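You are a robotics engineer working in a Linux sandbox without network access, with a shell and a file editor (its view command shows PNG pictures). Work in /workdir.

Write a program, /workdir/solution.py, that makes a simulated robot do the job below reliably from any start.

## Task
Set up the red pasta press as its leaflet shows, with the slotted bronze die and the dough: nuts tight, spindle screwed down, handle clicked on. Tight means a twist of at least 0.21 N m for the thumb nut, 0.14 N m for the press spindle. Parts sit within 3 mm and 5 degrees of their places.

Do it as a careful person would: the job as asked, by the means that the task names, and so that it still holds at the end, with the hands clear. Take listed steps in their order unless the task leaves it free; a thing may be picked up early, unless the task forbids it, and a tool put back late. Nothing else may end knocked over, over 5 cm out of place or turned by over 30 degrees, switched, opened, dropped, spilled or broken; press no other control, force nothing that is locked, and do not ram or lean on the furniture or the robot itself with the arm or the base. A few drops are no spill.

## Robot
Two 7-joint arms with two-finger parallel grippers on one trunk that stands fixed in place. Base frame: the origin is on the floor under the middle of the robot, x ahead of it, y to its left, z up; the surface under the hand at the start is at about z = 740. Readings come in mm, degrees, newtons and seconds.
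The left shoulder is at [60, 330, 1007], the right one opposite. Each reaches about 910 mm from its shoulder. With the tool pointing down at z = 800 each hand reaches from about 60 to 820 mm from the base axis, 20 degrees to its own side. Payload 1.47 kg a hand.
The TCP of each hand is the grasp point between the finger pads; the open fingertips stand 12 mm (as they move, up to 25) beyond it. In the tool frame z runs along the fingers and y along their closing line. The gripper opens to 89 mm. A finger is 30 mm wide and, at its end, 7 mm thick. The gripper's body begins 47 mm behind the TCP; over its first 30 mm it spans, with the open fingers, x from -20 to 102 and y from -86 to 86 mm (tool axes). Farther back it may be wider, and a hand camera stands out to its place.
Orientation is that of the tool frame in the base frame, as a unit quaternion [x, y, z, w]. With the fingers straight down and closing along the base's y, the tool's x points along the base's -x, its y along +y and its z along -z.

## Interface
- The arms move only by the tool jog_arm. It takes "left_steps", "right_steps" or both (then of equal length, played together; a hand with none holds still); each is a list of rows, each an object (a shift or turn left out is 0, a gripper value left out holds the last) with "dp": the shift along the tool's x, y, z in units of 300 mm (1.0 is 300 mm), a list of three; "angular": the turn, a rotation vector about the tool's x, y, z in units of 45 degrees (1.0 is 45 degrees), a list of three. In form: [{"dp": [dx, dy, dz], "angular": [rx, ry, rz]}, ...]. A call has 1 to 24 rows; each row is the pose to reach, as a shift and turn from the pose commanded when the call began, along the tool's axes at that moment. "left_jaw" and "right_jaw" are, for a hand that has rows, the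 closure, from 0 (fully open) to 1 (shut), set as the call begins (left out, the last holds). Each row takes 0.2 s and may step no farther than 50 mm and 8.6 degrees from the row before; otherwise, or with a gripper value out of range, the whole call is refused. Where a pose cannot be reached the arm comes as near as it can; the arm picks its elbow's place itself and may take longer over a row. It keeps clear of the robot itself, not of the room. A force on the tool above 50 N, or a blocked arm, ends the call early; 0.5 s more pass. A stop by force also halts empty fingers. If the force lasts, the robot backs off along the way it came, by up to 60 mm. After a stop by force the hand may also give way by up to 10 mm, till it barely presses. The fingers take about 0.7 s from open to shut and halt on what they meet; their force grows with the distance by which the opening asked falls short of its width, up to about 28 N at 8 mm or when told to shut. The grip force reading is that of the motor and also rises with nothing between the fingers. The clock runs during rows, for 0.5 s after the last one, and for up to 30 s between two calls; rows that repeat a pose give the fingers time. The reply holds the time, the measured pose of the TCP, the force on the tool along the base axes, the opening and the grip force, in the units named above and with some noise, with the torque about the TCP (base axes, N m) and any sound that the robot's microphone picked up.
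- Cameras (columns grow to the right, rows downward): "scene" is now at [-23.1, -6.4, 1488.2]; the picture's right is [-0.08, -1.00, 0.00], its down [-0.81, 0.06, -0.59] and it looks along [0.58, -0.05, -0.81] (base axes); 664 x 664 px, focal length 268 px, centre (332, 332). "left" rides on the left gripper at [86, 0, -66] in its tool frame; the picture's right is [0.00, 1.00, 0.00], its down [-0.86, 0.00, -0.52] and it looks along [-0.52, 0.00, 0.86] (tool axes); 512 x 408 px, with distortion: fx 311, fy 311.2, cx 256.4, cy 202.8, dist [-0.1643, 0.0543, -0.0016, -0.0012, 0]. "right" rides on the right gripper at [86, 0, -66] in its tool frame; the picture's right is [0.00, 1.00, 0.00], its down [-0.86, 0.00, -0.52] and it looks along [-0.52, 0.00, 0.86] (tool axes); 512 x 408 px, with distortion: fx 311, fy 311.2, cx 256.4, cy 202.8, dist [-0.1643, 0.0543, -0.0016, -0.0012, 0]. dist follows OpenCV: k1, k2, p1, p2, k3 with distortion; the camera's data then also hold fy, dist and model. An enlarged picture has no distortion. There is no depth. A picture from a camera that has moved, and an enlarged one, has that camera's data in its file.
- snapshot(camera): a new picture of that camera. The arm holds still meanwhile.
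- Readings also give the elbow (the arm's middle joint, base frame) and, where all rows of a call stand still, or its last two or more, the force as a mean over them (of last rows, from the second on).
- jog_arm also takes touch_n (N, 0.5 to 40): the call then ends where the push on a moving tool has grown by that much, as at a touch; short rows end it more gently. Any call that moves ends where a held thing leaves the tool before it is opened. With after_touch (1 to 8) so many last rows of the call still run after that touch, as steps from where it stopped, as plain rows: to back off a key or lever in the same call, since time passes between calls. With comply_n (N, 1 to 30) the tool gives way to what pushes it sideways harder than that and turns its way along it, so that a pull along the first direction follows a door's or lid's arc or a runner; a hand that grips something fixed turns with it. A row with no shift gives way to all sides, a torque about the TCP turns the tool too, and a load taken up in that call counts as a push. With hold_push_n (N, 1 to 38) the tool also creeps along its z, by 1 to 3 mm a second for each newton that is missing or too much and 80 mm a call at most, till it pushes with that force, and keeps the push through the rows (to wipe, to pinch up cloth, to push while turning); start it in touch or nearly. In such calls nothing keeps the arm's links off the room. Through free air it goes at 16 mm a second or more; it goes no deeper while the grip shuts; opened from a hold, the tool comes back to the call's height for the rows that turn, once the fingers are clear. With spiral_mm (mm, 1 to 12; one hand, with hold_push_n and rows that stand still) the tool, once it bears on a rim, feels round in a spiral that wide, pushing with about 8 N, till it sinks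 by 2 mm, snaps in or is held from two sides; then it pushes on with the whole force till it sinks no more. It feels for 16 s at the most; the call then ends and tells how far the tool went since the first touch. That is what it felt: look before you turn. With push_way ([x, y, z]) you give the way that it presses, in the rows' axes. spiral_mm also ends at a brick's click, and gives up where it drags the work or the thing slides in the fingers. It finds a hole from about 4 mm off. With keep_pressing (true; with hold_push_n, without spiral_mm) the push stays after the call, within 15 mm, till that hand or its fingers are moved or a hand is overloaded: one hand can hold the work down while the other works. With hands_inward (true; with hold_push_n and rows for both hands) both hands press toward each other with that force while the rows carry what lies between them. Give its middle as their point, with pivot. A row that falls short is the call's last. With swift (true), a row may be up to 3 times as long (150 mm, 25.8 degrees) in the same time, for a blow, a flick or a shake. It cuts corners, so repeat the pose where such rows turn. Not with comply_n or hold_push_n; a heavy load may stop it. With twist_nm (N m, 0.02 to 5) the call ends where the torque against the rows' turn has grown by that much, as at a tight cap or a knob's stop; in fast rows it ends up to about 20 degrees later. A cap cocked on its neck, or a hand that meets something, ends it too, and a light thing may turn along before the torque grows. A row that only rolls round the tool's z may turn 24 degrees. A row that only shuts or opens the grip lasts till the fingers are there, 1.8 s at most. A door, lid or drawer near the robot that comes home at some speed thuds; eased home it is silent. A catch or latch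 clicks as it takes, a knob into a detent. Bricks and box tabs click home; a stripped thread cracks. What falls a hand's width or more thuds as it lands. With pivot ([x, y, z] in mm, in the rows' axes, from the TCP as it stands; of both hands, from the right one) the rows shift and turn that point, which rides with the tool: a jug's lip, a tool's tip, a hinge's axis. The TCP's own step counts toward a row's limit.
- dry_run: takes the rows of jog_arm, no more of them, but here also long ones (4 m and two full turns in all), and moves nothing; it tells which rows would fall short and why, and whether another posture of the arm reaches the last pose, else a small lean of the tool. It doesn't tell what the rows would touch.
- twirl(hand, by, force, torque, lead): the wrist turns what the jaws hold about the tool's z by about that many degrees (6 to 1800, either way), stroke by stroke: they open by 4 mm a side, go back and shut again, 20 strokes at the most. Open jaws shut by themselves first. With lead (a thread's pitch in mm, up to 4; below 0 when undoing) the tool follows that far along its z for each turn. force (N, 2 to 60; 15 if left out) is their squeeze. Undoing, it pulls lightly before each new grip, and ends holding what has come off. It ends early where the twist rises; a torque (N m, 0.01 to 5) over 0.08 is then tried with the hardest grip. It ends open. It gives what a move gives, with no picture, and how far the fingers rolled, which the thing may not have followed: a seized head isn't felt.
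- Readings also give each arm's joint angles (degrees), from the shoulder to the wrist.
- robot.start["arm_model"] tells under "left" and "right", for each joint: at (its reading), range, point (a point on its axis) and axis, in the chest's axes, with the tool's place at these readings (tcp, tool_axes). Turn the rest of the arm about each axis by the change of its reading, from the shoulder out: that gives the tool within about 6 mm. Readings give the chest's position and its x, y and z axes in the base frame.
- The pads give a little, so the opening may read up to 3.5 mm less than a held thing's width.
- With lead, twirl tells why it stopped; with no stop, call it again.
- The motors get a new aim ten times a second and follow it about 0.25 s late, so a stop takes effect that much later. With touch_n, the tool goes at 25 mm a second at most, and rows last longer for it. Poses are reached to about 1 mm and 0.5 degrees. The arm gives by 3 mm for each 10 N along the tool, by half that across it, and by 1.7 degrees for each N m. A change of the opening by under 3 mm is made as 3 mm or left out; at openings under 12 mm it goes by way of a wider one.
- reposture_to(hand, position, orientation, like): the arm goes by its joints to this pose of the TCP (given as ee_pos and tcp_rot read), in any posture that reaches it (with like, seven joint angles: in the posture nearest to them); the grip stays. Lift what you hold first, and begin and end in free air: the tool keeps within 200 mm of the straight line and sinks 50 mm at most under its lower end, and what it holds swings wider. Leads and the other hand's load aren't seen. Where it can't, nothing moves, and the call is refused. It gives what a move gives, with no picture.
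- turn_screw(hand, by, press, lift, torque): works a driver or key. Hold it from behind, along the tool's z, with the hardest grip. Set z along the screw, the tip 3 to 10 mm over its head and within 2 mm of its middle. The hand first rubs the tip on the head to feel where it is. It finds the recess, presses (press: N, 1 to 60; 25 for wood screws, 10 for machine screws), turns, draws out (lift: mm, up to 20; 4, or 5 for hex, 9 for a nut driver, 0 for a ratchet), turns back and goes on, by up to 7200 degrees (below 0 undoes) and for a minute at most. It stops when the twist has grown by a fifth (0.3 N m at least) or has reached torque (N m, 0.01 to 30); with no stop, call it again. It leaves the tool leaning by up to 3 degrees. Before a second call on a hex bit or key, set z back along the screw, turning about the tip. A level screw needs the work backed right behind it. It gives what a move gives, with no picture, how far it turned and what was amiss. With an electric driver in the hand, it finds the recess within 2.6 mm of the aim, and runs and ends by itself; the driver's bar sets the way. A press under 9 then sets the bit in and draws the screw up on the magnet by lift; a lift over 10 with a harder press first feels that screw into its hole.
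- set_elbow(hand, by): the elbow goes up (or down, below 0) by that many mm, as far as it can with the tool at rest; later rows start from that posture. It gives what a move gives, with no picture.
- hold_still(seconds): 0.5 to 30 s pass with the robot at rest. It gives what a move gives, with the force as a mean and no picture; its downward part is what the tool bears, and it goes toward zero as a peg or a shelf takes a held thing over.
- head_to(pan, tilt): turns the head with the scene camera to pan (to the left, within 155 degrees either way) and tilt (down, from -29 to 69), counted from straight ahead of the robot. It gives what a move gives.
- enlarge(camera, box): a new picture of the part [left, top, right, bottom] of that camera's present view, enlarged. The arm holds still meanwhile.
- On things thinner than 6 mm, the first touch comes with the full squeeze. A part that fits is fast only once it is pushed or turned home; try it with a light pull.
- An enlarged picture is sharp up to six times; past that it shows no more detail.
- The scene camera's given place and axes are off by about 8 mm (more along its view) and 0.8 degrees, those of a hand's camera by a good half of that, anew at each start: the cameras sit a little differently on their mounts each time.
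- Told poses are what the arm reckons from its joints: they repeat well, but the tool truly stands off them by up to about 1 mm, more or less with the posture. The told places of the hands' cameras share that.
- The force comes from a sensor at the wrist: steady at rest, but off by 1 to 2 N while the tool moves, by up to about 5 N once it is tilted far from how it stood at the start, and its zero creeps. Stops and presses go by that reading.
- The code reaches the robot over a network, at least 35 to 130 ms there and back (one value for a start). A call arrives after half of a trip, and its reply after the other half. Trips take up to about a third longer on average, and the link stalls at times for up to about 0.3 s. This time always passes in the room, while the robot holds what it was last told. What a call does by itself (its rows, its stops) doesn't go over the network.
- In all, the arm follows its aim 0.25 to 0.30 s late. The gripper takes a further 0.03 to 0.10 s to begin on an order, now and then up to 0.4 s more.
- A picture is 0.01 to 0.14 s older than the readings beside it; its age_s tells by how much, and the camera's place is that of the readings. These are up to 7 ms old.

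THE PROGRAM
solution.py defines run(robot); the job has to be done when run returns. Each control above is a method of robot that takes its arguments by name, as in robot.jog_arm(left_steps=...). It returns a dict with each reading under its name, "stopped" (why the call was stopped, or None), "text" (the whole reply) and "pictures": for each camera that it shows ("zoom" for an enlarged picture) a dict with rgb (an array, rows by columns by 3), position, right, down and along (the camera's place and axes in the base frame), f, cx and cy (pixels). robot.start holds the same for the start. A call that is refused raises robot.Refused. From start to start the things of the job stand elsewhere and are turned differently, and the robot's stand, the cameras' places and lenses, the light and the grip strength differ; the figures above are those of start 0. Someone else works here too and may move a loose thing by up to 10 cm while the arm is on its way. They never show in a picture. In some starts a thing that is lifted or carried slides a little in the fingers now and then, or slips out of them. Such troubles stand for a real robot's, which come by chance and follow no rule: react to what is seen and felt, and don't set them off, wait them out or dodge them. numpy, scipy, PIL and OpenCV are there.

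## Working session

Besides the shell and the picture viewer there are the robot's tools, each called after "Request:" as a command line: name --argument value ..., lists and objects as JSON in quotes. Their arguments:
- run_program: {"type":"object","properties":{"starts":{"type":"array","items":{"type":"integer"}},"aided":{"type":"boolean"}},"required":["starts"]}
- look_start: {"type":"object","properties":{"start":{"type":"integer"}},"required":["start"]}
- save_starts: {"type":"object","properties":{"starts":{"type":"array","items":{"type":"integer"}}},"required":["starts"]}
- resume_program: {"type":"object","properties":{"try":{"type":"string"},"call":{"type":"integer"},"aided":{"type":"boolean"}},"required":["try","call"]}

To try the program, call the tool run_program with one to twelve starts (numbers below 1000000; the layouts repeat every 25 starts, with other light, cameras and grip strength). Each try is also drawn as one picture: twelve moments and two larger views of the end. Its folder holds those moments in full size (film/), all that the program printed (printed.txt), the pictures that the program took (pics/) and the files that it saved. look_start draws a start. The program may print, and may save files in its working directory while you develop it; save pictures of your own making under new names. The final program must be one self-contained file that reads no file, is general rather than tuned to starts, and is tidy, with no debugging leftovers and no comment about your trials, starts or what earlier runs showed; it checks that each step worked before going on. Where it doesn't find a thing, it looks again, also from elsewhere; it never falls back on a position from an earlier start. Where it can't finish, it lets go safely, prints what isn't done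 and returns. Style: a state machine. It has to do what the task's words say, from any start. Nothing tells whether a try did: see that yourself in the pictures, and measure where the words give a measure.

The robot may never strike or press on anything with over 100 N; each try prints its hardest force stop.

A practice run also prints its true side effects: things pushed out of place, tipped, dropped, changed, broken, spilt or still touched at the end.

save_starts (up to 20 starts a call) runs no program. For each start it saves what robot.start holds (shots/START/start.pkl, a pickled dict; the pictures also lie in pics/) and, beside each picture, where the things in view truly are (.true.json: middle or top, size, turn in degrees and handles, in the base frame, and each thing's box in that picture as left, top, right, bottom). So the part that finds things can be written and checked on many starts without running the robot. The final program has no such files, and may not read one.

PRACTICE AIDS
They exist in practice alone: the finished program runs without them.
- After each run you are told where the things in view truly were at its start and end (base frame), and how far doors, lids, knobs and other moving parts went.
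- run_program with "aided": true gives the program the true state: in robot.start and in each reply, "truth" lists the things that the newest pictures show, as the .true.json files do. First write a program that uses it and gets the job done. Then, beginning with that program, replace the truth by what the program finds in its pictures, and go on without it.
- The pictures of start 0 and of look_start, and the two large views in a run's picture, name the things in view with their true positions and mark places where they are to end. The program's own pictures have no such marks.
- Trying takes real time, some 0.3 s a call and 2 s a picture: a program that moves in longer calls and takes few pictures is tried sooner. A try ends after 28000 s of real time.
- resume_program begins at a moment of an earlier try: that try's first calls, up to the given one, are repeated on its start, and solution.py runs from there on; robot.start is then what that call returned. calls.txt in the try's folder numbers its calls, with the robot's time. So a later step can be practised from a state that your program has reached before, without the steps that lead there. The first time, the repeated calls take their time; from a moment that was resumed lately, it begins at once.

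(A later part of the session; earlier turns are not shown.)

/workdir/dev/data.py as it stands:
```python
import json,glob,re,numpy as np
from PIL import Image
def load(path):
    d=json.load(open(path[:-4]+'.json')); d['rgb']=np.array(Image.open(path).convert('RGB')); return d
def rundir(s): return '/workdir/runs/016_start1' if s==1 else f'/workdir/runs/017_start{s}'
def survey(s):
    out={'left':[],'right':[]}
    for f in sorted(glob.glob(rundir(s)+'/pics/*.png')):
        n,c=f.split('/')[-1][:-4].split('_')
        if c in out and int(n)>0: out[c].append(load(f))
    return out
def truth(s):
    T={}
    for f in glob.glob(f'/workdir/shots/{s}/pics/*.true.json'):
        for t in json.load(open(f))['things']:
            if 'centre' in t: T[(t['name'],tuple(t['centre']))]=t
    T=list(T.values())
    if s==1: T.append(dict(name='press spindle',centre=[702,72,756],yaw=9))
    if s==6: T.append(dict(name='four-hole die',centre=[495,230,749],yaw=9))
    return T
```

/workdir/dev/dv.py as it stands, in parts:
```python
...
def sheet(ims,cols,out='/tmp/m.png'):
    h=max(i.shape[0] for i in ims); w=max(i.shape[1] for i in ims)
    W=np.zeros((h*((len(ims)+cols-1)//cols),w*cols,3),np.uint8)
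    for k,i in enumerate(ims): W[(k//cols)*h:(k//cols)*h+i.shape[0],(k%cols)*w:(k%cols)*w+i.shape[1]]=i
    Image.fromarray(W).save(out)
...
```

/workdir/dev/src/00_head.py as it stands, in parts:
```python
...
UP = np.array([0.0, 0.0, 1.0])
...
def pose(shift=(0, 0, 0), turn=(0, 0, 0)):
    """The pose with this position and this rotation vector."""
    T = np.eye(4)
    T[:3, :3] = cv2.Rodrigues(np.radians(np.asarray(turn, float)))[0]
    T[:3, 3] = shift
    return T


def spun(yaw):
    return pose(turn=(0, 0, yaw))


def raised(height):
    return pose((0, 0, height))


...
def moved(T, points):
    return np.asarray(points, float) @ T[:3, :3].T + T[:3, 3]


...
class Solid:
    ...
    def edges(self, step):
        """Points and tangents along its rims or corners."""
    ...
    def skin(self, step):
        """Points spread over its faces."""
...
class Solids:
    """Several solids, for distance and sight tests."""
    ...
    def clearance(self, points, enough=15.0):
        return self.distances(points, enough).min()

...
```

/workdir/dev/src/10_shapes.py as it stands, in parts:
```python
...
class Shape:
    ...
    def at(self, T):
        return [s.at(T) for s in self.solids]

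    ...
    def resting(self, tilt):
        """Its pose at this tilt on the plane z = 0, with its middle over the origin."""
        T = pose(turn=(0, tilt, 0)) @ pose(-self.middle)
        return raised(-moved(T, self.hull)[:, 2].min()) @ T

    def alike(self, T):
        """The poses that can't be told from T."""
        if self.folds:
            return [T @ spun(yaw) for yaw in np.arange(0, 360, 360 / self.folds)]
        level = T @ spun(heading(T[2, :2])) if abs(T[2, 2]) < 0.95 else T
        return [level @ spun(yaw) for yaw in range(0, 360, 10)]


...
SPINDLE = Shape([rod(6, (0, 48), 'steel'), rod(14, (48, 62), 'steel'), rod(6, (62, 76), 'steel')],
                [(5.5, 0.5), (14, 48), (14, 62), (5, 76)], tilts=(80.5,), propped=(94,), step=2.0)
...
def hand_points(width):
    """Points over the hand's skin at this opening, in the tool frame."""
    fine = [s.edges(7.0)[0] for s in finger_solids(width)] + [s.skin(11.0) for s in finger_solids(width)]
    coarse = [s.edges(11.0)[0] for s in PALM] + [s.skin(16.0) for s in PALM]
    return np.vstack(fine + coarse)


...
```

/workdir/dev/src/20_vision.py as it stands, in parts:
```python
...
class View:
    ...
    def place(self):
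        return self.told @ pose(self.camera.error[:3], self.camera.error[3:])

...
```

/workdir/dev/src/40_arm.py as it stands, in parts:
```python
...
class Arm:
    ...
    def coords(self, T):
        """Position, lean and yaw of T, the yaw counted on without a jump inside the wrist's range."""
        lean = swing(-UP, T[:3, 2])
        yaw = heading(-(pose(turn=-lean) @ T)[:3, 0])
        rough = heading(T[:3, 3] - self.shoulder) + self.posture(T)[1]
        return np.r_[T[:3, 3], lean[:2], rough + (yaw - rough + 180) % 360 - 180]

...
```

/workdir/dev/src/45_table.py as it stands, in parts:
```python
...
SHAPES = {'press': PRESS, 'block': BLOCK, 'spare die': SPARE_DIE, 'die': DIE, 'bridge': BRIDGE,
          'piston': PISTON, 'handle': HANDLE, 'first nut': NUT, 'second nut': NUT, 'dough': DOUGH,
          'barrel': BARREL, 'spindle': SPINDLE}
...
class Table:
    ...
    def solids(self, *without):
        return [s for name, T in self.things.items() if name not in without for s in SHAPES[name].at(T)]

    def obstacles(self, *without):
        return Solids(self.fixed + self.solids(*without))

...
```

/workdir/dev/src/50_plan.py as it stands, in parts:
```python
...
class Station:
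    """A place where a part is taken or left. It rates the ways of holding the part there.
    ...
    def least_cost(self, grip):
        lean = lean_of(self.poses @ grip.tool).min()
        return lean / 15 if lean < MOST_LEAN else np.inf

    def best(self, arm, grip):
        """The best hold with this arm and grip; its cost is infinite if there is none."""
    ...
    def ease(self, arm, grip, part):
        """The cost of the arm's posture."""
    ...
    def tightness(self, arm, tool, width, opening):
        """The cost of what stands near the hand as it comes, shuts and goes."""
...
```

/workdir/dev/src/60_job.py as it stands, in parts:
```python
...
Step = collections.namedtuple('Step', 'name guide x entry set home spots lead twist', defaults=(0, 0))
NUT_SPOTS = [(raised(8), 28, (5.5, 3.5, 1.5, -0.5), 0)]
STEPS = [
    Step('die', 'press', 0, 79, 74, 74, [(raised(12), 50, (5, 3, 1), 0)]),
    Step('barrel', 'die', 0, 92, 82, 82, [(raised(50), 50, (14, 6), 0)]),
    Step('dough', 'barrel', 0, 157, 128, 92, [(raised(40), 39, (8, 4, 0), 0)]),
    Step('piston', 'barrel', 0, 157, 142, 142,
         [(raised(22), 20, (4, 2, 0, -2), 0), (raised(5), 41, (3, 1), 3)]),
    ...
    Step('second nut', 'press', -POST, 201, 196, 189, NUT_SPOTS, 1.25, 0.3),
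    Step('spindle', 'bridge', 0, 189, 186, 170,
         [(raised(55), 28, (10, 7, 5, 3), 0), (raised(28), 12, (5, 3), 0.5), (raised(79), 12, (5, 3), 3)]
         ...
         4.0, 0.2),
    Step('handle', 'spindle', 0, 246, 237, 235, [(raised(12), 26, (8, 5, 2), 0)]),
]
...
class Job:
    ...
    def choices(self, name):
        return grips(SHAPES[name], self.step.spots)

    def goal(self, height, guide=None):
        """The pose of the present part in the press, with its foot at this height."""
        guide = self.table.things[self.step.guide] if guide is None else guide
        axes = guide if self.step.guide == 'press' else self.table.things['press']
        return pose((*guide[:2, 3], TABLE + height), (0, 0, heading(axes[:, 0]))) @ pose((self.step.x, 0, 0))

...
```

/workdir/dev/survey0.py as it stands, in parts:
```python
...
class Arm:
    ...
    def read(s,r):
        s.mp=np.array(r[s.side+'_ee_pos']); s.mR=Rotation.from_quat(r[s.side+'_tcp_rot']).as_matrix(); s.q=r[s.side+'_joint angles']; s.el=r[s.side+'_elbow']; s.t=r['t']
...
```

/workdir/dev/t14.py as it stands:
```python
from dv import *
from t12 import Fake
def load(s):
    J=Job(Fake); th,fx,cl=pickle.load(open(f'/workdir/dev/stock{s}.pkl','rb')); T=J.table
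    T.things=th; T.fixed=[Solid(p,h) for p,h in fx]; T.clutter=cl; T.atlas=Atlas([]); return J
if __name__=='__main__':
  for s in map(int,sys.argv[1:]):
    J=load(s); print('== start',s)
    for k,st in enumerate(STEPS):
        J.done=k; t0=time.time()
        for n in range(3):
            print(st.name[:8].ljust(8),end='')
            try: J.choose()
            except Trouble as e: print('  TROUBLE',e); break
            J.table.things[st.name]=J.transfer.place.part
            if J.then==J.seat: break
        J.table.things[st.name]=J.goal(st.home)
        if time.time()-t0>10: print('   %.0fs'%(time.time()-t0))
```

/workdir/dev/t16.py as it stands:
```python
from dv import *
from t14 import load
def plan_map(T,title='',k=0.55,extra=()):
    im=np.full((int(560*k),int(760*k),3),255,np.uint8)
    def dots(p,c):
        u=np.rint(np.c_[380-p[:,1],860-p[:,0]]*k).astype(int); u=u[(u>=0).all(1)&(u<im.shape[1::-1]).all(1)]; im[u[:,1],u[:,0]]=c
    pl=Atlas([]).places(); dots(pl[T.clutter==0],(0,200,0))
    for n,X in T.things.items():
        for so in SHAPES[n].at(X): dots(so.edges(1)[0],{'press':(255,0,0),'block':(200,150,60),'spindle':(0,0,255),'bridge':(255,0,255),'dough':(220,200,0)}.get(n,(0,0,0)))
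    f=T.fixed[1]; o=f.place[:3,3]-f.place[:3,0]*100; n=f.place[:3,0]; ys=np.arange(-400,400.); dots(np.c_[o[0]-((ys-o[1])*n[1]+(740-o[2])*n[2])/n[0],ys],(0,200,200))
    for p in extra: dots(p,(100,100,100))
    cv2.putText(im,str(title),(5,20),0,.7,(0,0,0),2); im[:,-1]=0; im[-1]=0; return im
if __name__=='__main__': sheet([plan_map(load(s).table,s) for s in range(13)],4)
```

View /tmp/m.png

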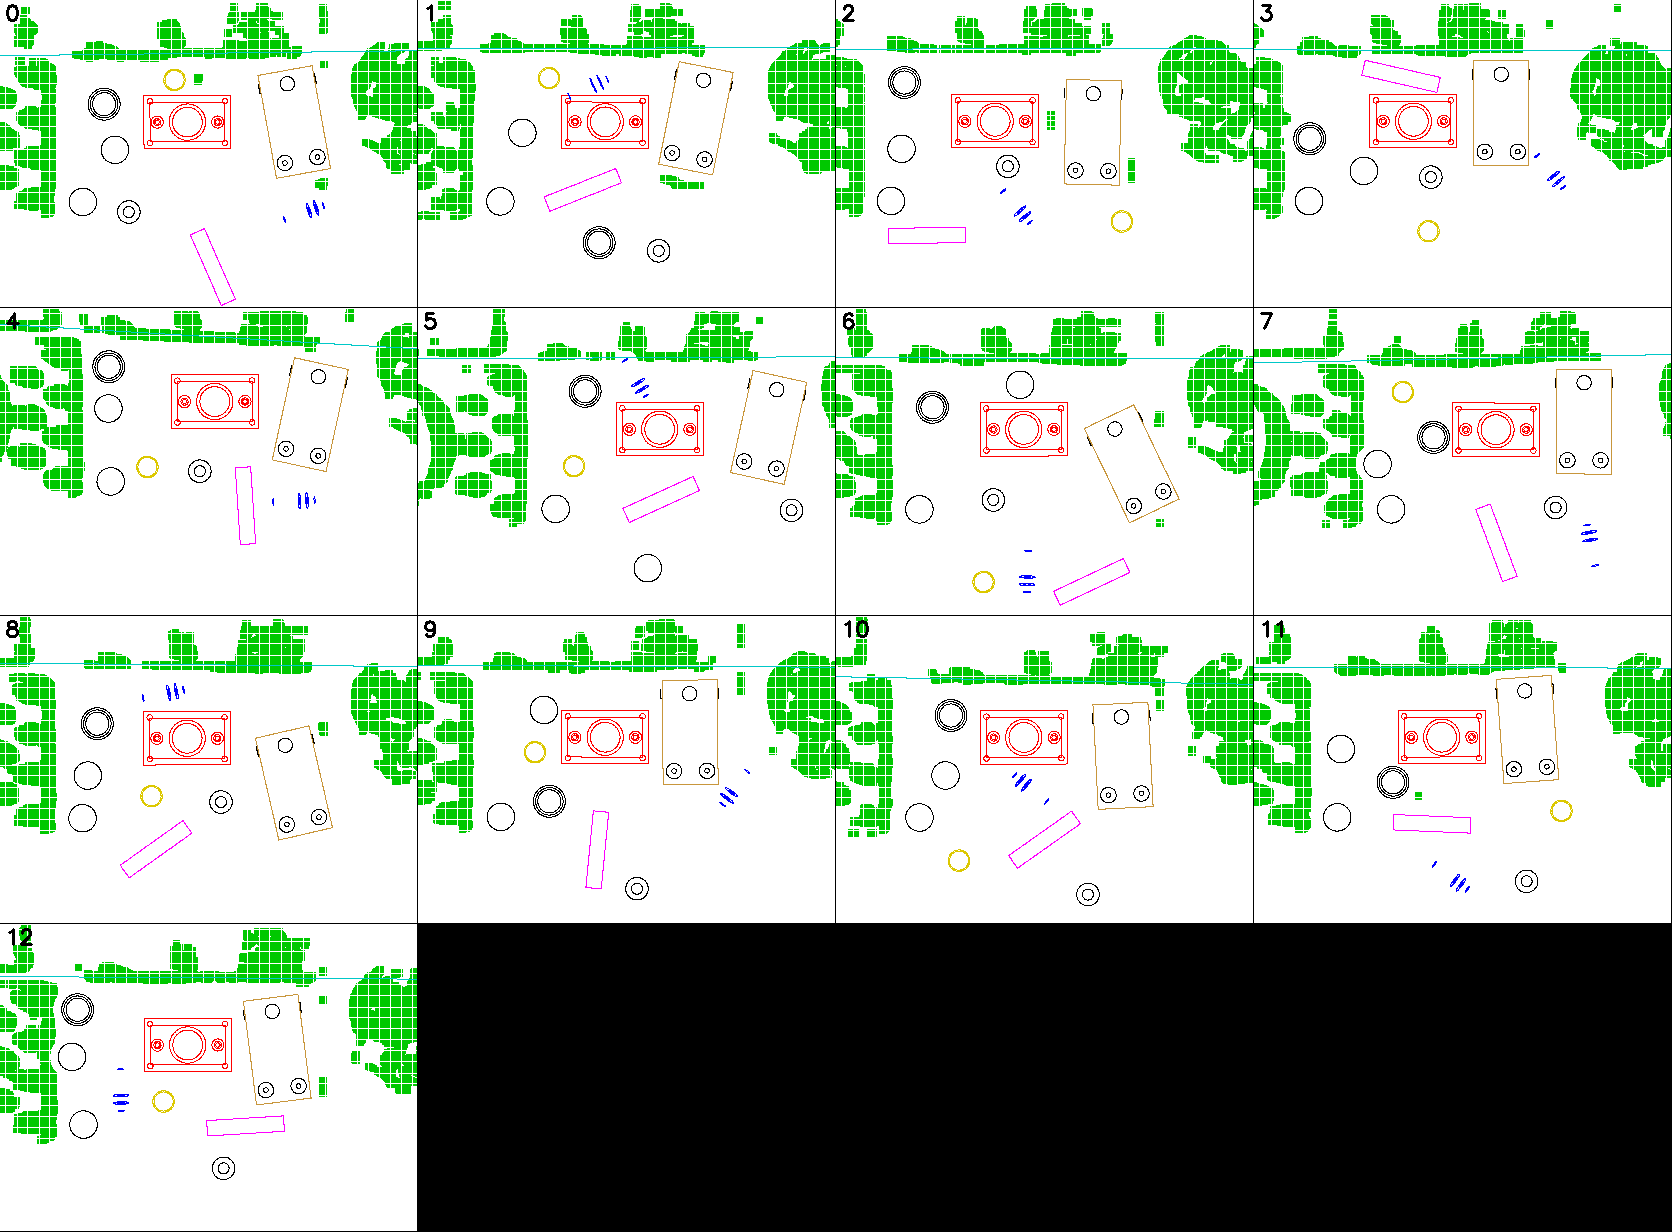

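```bash
cd /workdir/dev; export OMP_NUM_THREADS=1; cat > t17.py <<'E'
from dv import *
from t14 import load
for s in map(int,sys.argv[1:]):
  for built in (7,0):
    J=load(s); T=J.table
    for k,st in enumerate(STEPS[:7]):
        J.done=k
        if k<built: T.things[st.name]=J.goal(st.home)
    J.done=7; S=Station(T,'spindle',SPINDLE.alike(T.things['spindle'])); res=[]
    print('start',s,'built',built,moved(T.things['spindle'],SPINDLE.middle),T.things['spindle'][:3,2],len(J.choices('spindle')))
    for g in J.choices('spindle'):
        for a in J.arms:
            for part in S.poses:
                e=S.ease(a,g,part)
                if e<9:
                    tool=part@g.tool; c=min(a.clearance(tool,hand_points(round(g.width+w)),S.obstacles,8) for w in (0,7))
                    t=S.tightness(a,tool,g.width,g.width+7) if c>1.2 else np.inf
                    res.append((t>99,-round(c,1),round(t,1),round(e,1),g.width,float(g.cost),a.side,a.coords(tool).round().tolist()))
    res.sort()
    for r in res[:5]: print('  ',r)
E
python3 t17.py 1 8 > /tmp/a.txt 2>&1 &  python3 t17.py 5 10 > /tmp/b.txt 2>&1; wait; cat /tmp/a.txt /tmp/b.txt | sed 's/np.float64//g; s/np\.//g'
```

```text
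start 1 built 7 [701.2   71.35 754.09] [ 0.42 -0.9  -0.07] 586
   (True, (2.4), inf, (3.7), 12, 1.0, 'left', [703.0, 96.0, 769.0, -45.0, 16.0, 129.0])
   (True, (2.4), inf, (4.0), 12, 1.0, 'left', [703.0, 96.0, 769.0, -45.0, 16.0, 309.0])
   (True, (2.6), inf, (1.6), 76, 5.375, 'left', [709.0, 74.0, 771.0, 3.0, 3.0, 205.0])
   (True, (2.7), inf, (1.6), 76, 4.75, 'left', [709.0, 74.0, 768.0, 3.0, 3.0, 205.0])
   (True, (2.8), inf, (1.6), 76, 4.0, 'left', [709.0, 74.0, 765.0, 3.0, 3.0, 205.0])
start 1 built 0 [701.2   71.35 754.09] [ 0.42 -0.9  -0.07] 586
   (True, (-1.9), inf, (1.6), 76, 5.375, 'left', [709.0, 74.0, 771.0, 3.0, 3.0, 205.0])
   (True, (-1.9), inf, (1.9), 76, 5.375, 'left', [709.0, 74.0, 771.0, 3.0, 3.0, 25.0])
   (True, (-1.6), inf, (0.8), 76, 5.375, 'left', [709.0, 74.0, 772.0, 4.0, 2.0, 205.0])
   (True, (-1.6), inf, (0.8), 76, 5.375, 'left', [709.0, 74.0, 772.0, 4.0, 2.0, 205.0])
   (True, (-1.6), inf, (1.1), 76, 5.375, 'left', [709.0, 74.0, 772.0, 4.0, 2.0, 25.0])
start 8 built 7 [719.31  83.79 752.02] [ 0.19 -0.97  0.17] 586
   (False_, (-8.0), (0.7), (0.7), 76, 4.75, 'left', [725.0, 88.0, 773.0, -9.0, -2.0, 191.0])
   (False_, (-8.0), (0.8), (0.7), 76, 5.375, 'left', [725.0, 89.0, 775.0, -9.0, -2.0, 191.0])
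   (False_, (-8.0), (2.5), (0.7), 76, 4.75, 'left', [721.0, 88.0, 775.0, -9.0, -2.0, 191.0])
   (False_, (-8.0), (2.5), (0.7), 76, 5.375, 'left', [721.0, 88.0, 777.0, -9.0, -2.0, 191.0])
   (False_, (-7.9), (3.2), (0.7), 76, 5.375, 'left', [720.0, 88.0, 778.0, -9.0, -2.0, 191.0])
start 8 built 0 [719.31  83.79 752.02] [ 0.19 -0.97  0.17] 586
   (False_, (-8.0), (0.0), (0.7), 76, 4.0, 'left', [717.0, 87.0, 772.0, -9.0, -2.0, 191.0])
   (False_, (-8.0), (0.0), (0.7), 76, 4.0, 'left', [720.0, 87.0, 772.0, -9.0, -2.0, 191.0])
   (False_, (-8.0), (0.0), (0.7), 76, 4.0, 'left', [721.0, 88.0, 772.0, -9.0, -2.0, 191.0])
   (False_, (-8.0), (0.0), (0.7), 76, 4.75, 'left', [717.0, 87.0, 775.0, -9.0, -2.0, 191.0])
   (False_, (-8.0), (0.0), (0.7), 76, 4.75, 'left', [720.0, 88.0, 775.0, -9.0, -2.0, 191.0])
start 5 built 7 [733.54 -14.36 752.02] [-0.85 -0.5   0.17] 586
   (True, (-0.9), inf, (1.5), 12, 1.0, 'left', [739.0, -2.0, 771.0, -19.0, -7.0, 213.0])
   (True, (0.3), inf, (0.7), 12, 1.0, 'right', [739.0, -11.0, 772.0, 5.0, -9.0, 211.0])
   (True, (0.6), inf, (1.5), 28, 1.75, 'left', [717.0, -16.0, 775.0, -19.0, -7.0, 213.0])
   (True, (0.7), inf, (0.7), 12, 0.5, 'right', [739.0, -11.0, 770.0, 5.0, -9.0, 211.0])
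   (True, (0.8), inf, (2.3), 12, 3.0, 'left', [701.0, -26.0, 776.0, -27.0, 6.0, 211.0])
start 5 built 0 [733.54 -14.36 752.02] [-0.85 -0.5   0.17] 586
   (False_, (-4.6), (0.9), (0.7), 12, 1.0, 'right', [739.0, -11.0, 772.0, 5.0, -9.0, 211.0])
   (False_, (-2.6), (1.2), (0.7), 12, 0.5, 'right', [739.0, -11.0, 770.0, 5.0, -9.0, 211.0])
   (False_, (-2.1), (2.1), (1.0), 28, 1.75, 'right', [717.0, -28.0, 776.0, 14.0, -4.0, 208.0])
   (True, (-0.2), inf, (1.0), 28, 1.25, 'right', [718.0, -28.0, 774.0, 14.0, -4.0, 208.0])
   (True, (0.4), inf, (1.5), 28, 1.75, 'right', [719.0, -31.0, 775.0, 22.0, -0.0, 206.0])
start 10 built 7 [547.31  27.02 752.02] [0.63 0.76 0.17] 586
   (False_, (-8.0), (0.0), (0.6), 76, 4.0, 'left', [546.0, 24.0, 772.0, 7.0, -6.0, 141.0])
   (False_, (-8.0), (0.0), (0.6), 76, 4.0, 'left', [547.0, 23.0, 772.0, 7.0, -6.0, 141.0])
   (False_, (-8.0), (0.0), (0.7), 76, 4.75, 'left', [540.0, 28.0, 774.0, 4.0, -10.0, 140.0])
   (False_, (-8.0), (0.0), (0.7), 76, 4.75, 'left', [540.0, 28.0, 774.0, 4.0, -10.0, 140.0])
   (False_, (-8.0), (0.0), (0.7), 76, 4.75, 'left', [543.0, 26.0, 774.0, 11.0, -2.0, 141.0])
start 10 built 0 [547.31  27.02 752.02] [0.63 0.76 0.17] 586
   (False_, (-8.0), (0.0), (0.6), 76, 4.0, 'left', [543.0, 26.0, 772.0, 7.0, -6.0, 141.0])
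   (False_, (-8.0), (0.0), (0.6), 76, 4.0, 'left', [544.0, 25.0, 772.0, 7.0, -6.0, 141.0])
   (False_, (-8.0), (0.0), (0.6), 76, 4.0, 'left', [546.0, 24.0, 772.0, 7.0, -6.0, 141.0])
   (False_, (-8.0), (0.0), (0.6), 76, 4.0, 'left', [547.0, 23.0, 772.0, 7.0, -6.0, 141.0])
   (False_, (-8.0), (0.0), (0.6), 76, 4.75, 'left', [540.0, 28.0, 773.0, 7.0, -6.0, 141.0])
```

```bash
cd /workdir/dev; export OMP_NUM_THREADS=1; python3 - <<'E'
p='src/60_job.py'; s=open(p).read()
a=s.index("    Step('spindle'"); b=s.index("    Step('handle'")
s=s[:a]+"    Step('spindle', 'bridge', 0, 189, 186, 170, SPINDLE_SPOTS, 4.0, 0.2),\n"+s[b:]
s=s.replace("STEPS = [\n","""# The spindle is held by its collar. The other grips only serve to get it out of a tight place.
SPINDLE_SPOTS = (
    [(raised(55), 28, (10, 7, 5, 3), 0), (raised(28), 12, (5, 3), 1.5), (raised(79), 12, (5, 3), 3)]
    + [(pose((x, 0, z), (side, 0, 0)), width, depths, 3 + abs(x) / 8) for x in (0, -8, 8) for side in (90, -90)
       for z, width, depths in ((38, 76, (4, 1, -1.5)), (55, 14, (-7,)))]
    + [(pose((0, 0, 55), (skew, 0, 0)), 32, (7, 3), 4 + abs(skew) / 10) for skew in (15, -15, 28, -28)])
STEPS = [
""")
open(p,'w').write(s)
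E
cat > t18.py <<'E'
from dv import *
from t14 import load
from t16 import plan_map
def pickable(J,name):
    T=J.table; S=Station(T,name,SHAPES[name].alike(T.things[name]))
    for g in J.choices(name):
        for a in J.arms:
            if S.least_cost(g)<9 and S.best(a,g).cost<99: return True
    return False
if __name__=='__main__':
  rng=np.random.default_rng(1); name=sys.argv[1]; N=int(sys.argv[2]); tilt=float(sys.argv[3]) if len(sys.argv)>3 else SHAPES[name].tilts[0]; ims=[]
  for s in (1,5,4):
    J=load(s); T=J.table; k=[st.name for st in STEPS].index(name); sh=SHAPES[name]
    for j,st in enumerate(STEPS[:k]): J.done=j; T.things[st.name]=J.goal(st.home)
    J.done=k; print('start',s,'as it lies',pickable(J,name)); c=T.things['press'][:3,3]; ob=Solids(T.fixed[1:]+T.solids(name)); bad=[]; n=0; t0=time.time()
    while n<N:
        X=pose((c[0]+rng.uniform(-110,115),c[1]+rng.uniform(-130,130),740))@spun(rng.uniform(0,360))@sh.resting(tilt); h=moved(X,sh.hull)
        if ob.clearance(h)<3 or moved(X,sh.middle)[0]>760 or T.obstacles(name).clearance(h+UP*12)<3: continue
        n+=1; T.things[name]=X
        if not pickable(J,name): bad.append(np.vstack([so.edges(1)[0] for so in sh.at(X)]+[so.skin(3) for so in sh.at(X)])); print('   bad',moved(X,sh.middle)-c,X[:3,2] if tilt else X[:3,0])
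    print(name,s,'bad',len(bad),'of',N,'%.0fs'%(time.time()-t0),flush=True); ims.append(plan_map(T,s,.8,bad))
  sheet(ims,3,f'/tmp/m_{name}.png')
E
timeout 560 python3 t18.py spindle 25 > /tmp/a.txt 2>&1 &  (timeout 250 python3 t18.py bridge 25; for n in die barrel dough piston; do timeout 80 python3 t18.py $n 30; done) > /tmp/b.txt 2>&1; wait; cat /tmp/a.txt /tmp/b.txt
```

```text
start 1 as it lies False
spindle 1 bad 0 of 25 16s
start 5 as it lies True
spindle 5 bad 0 of 25 25s
start 4 as it lies True
spindle 4 bad 0 of 25 16s
start 1 as it lies True
bridge 1 bad 0 of 25 7s
start 5 as it lies True
bridge 5 bad 0 of 25 10s
start 4 as it lies True
bridge 4 bad 0 of 25 6s
start 1 as it lies True
die 1 bad 0 of 30 3s
start 5 as it lies True
die 5 bad 0 of 30 7s
start 4 as it lies True
die 4 bad 0 of 30 6s
start 1 as it lies True
barrel 1 bad 0 of 30 1s
start 5 as it lies True
barrel 5 bad 0 of 30 2s
start 4 as it lies True
barrel 4 bad 0 of 30 2s
start 1 as it lies True
dough 1 bad 0 of 30 3s
start 5 as it lies True
dough 5 bad 0 of 30 2s
start 4 as it lies True
dough 4 bad 0 of 30 2s
start 1 as it lies True
piston 1 bad 0 of 30 7s
start 5 as it lies True
piston 5 bad 0 of 30 5s
start 4 as it lies True
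piston 4 bad 0 of 30 2s
```

```bash
cd /workdir/dev; export OMP_NUM_THREADS=1; sed -i 's/rng.uniform(-110,115),c\[1\]+rng.uniform(-130,130)/rng.uniform(55,115),c[1]+rng.uniform(-90,90)/' t18.py; (python3 t17.py 1;timeout 400 python3 t18.py spindle 30) > /tmp/a.txt 2>&1 &  (timeout 250 python3 t18.py bridge 30; for n in die barrel dough piston; do timeout 80 python3 t18.py $n 30; done) > /tmp/b.txt 2>&1; wait; cat /tmp/a.txt /tmp/b.txt | sed 's/np.float64//g; s/np\.//g' | grep -v 'as it lies True'
```

```text
start 1 built 7 [701.2   71.35 754.09] [ 0.42 -0.9  -0.07] 858
   (True, (2.4), inf, (3.7), 12, 2.0, 'left', [703.0, 96.0, 769.0, -45.0, 16.0, 129.0])
   (True, (2.4), inf, (4.0), 12, 2.0, 'left', [703.0, 96.0, 769.0, -45.0, 16.0, 309.0])
   (True, (2.6), inf, (1.6), 76, 5.375, 'left', [709.0, 74.0, 771.0, 3.0, 3.0, 205.0])
   (True, (2.7), inf, (1.6), 76, 4.75, 'left', [709.0, 74.0, 768.0, 3.0, 3.0, 205.0])
   (True, (2.8), inf, (1.6), 76, 4.0, 'left', [709.0, 74.0, 765.0, 3.0, 3.0, 205.0])
start 1 built 0 [701.2   71.35 754.09] [ 0.42 -0.9  -0.07] 858
   (False_, (-8.0), (0.0), (0.6), 14, 4.0, 'left', [712.0, 55.0, 790.0, 6.0, -3.0, 205.0])
   (False_, (-8.0), (0.0), (0.6), 14, 4.0, 'left', [712.0, 55.0, 791.0, 6.0, -3.0, 205.0])
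   (False_, (-8.0), (0.0), (0.7), 14, 4.0, 'left', [713.0, 55.0, 789.0, 6.0, -3.0, 205.0])
   (False_, (-8.0), (0.0), (0.7), 14, 4.0, 'left', [714.0, 56.0, 787.0, 6.0, -3.0, 205.0])
   (False_, (-8.0), (0.0), (1.8), 14, 4.0, 'left', [715.0, 57.0, 786.0, 4.0, -0.0, 205.0])
start 1 as it lies False
   bad [ 66.27 -19.35  12.02] [0.11 0.98 0.17]
spindle 1 bad 1 of 30 68s
spindle 5 bad 0 of 30 34s
   bad [ 99.89 -10.3    7.  ] [0.25 0.97 0.  ]
   bad [108.5  -14.53   7.  ] [-0.09  1.    0.  ]
   bad [102.31   0.35   7.  ] [0.15 0.99 0.  ]
   bad [112.17  57.45   7.  ] [-0.04 -1.    0.  ]
   bad [113.81 -27.49   7.  ] [-0.01 -1.    0.  ]
bridge 1 bad 5 of 30 16s
bridge 5 bad 0 of 30 11s
   bad [68.96 -5.69  7.  ] [-0.04  1.    0.  ]
   bad [68.18  1.43  7.  ] [-0.03 -1.    0.  ]
   bad [66.26 17.57  7.  ] [-0.01  1.    0.  ]
   bad [68.52 23.39  7.  ] [0.03 1.   0.  ]
   bad [66.89 24.46  7.  ] [ 0.01 -1.    0.  ]
   bad [68.65  8.46  7.  ] [0.02 1.   0.  ]
bridge 4 bad 6 of 30 18s
   bad [ 84.31 -51.69   9.  ] [0.67 0.74 0.  ]
   bad [91.34 55.09  9.  ] [-0.68 -0.73  0.  ]
   bad [103.45  51.62   9.  ] [ 0.86 -0.51  0.  ]
   bad [ 80.66 -67.95   9.  ] [ 0.98 -0.21  0.  ]
die 1 bad 4 of 30 14s
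die 5 bad 0 of 30 3s
barrel 1 bad 0 of 30 2s
barrel 5 bad 0 of 30 1s
dough 1 bad 0 of 30 4s
dough 5 bad 0 of 30 3s
dough 4 bad 0 of 30 11s
piston 1 bad 0 of 30 7s
piston 5 bad 0 of 30 3s
piston 4 bad 0 of 30 39s
```

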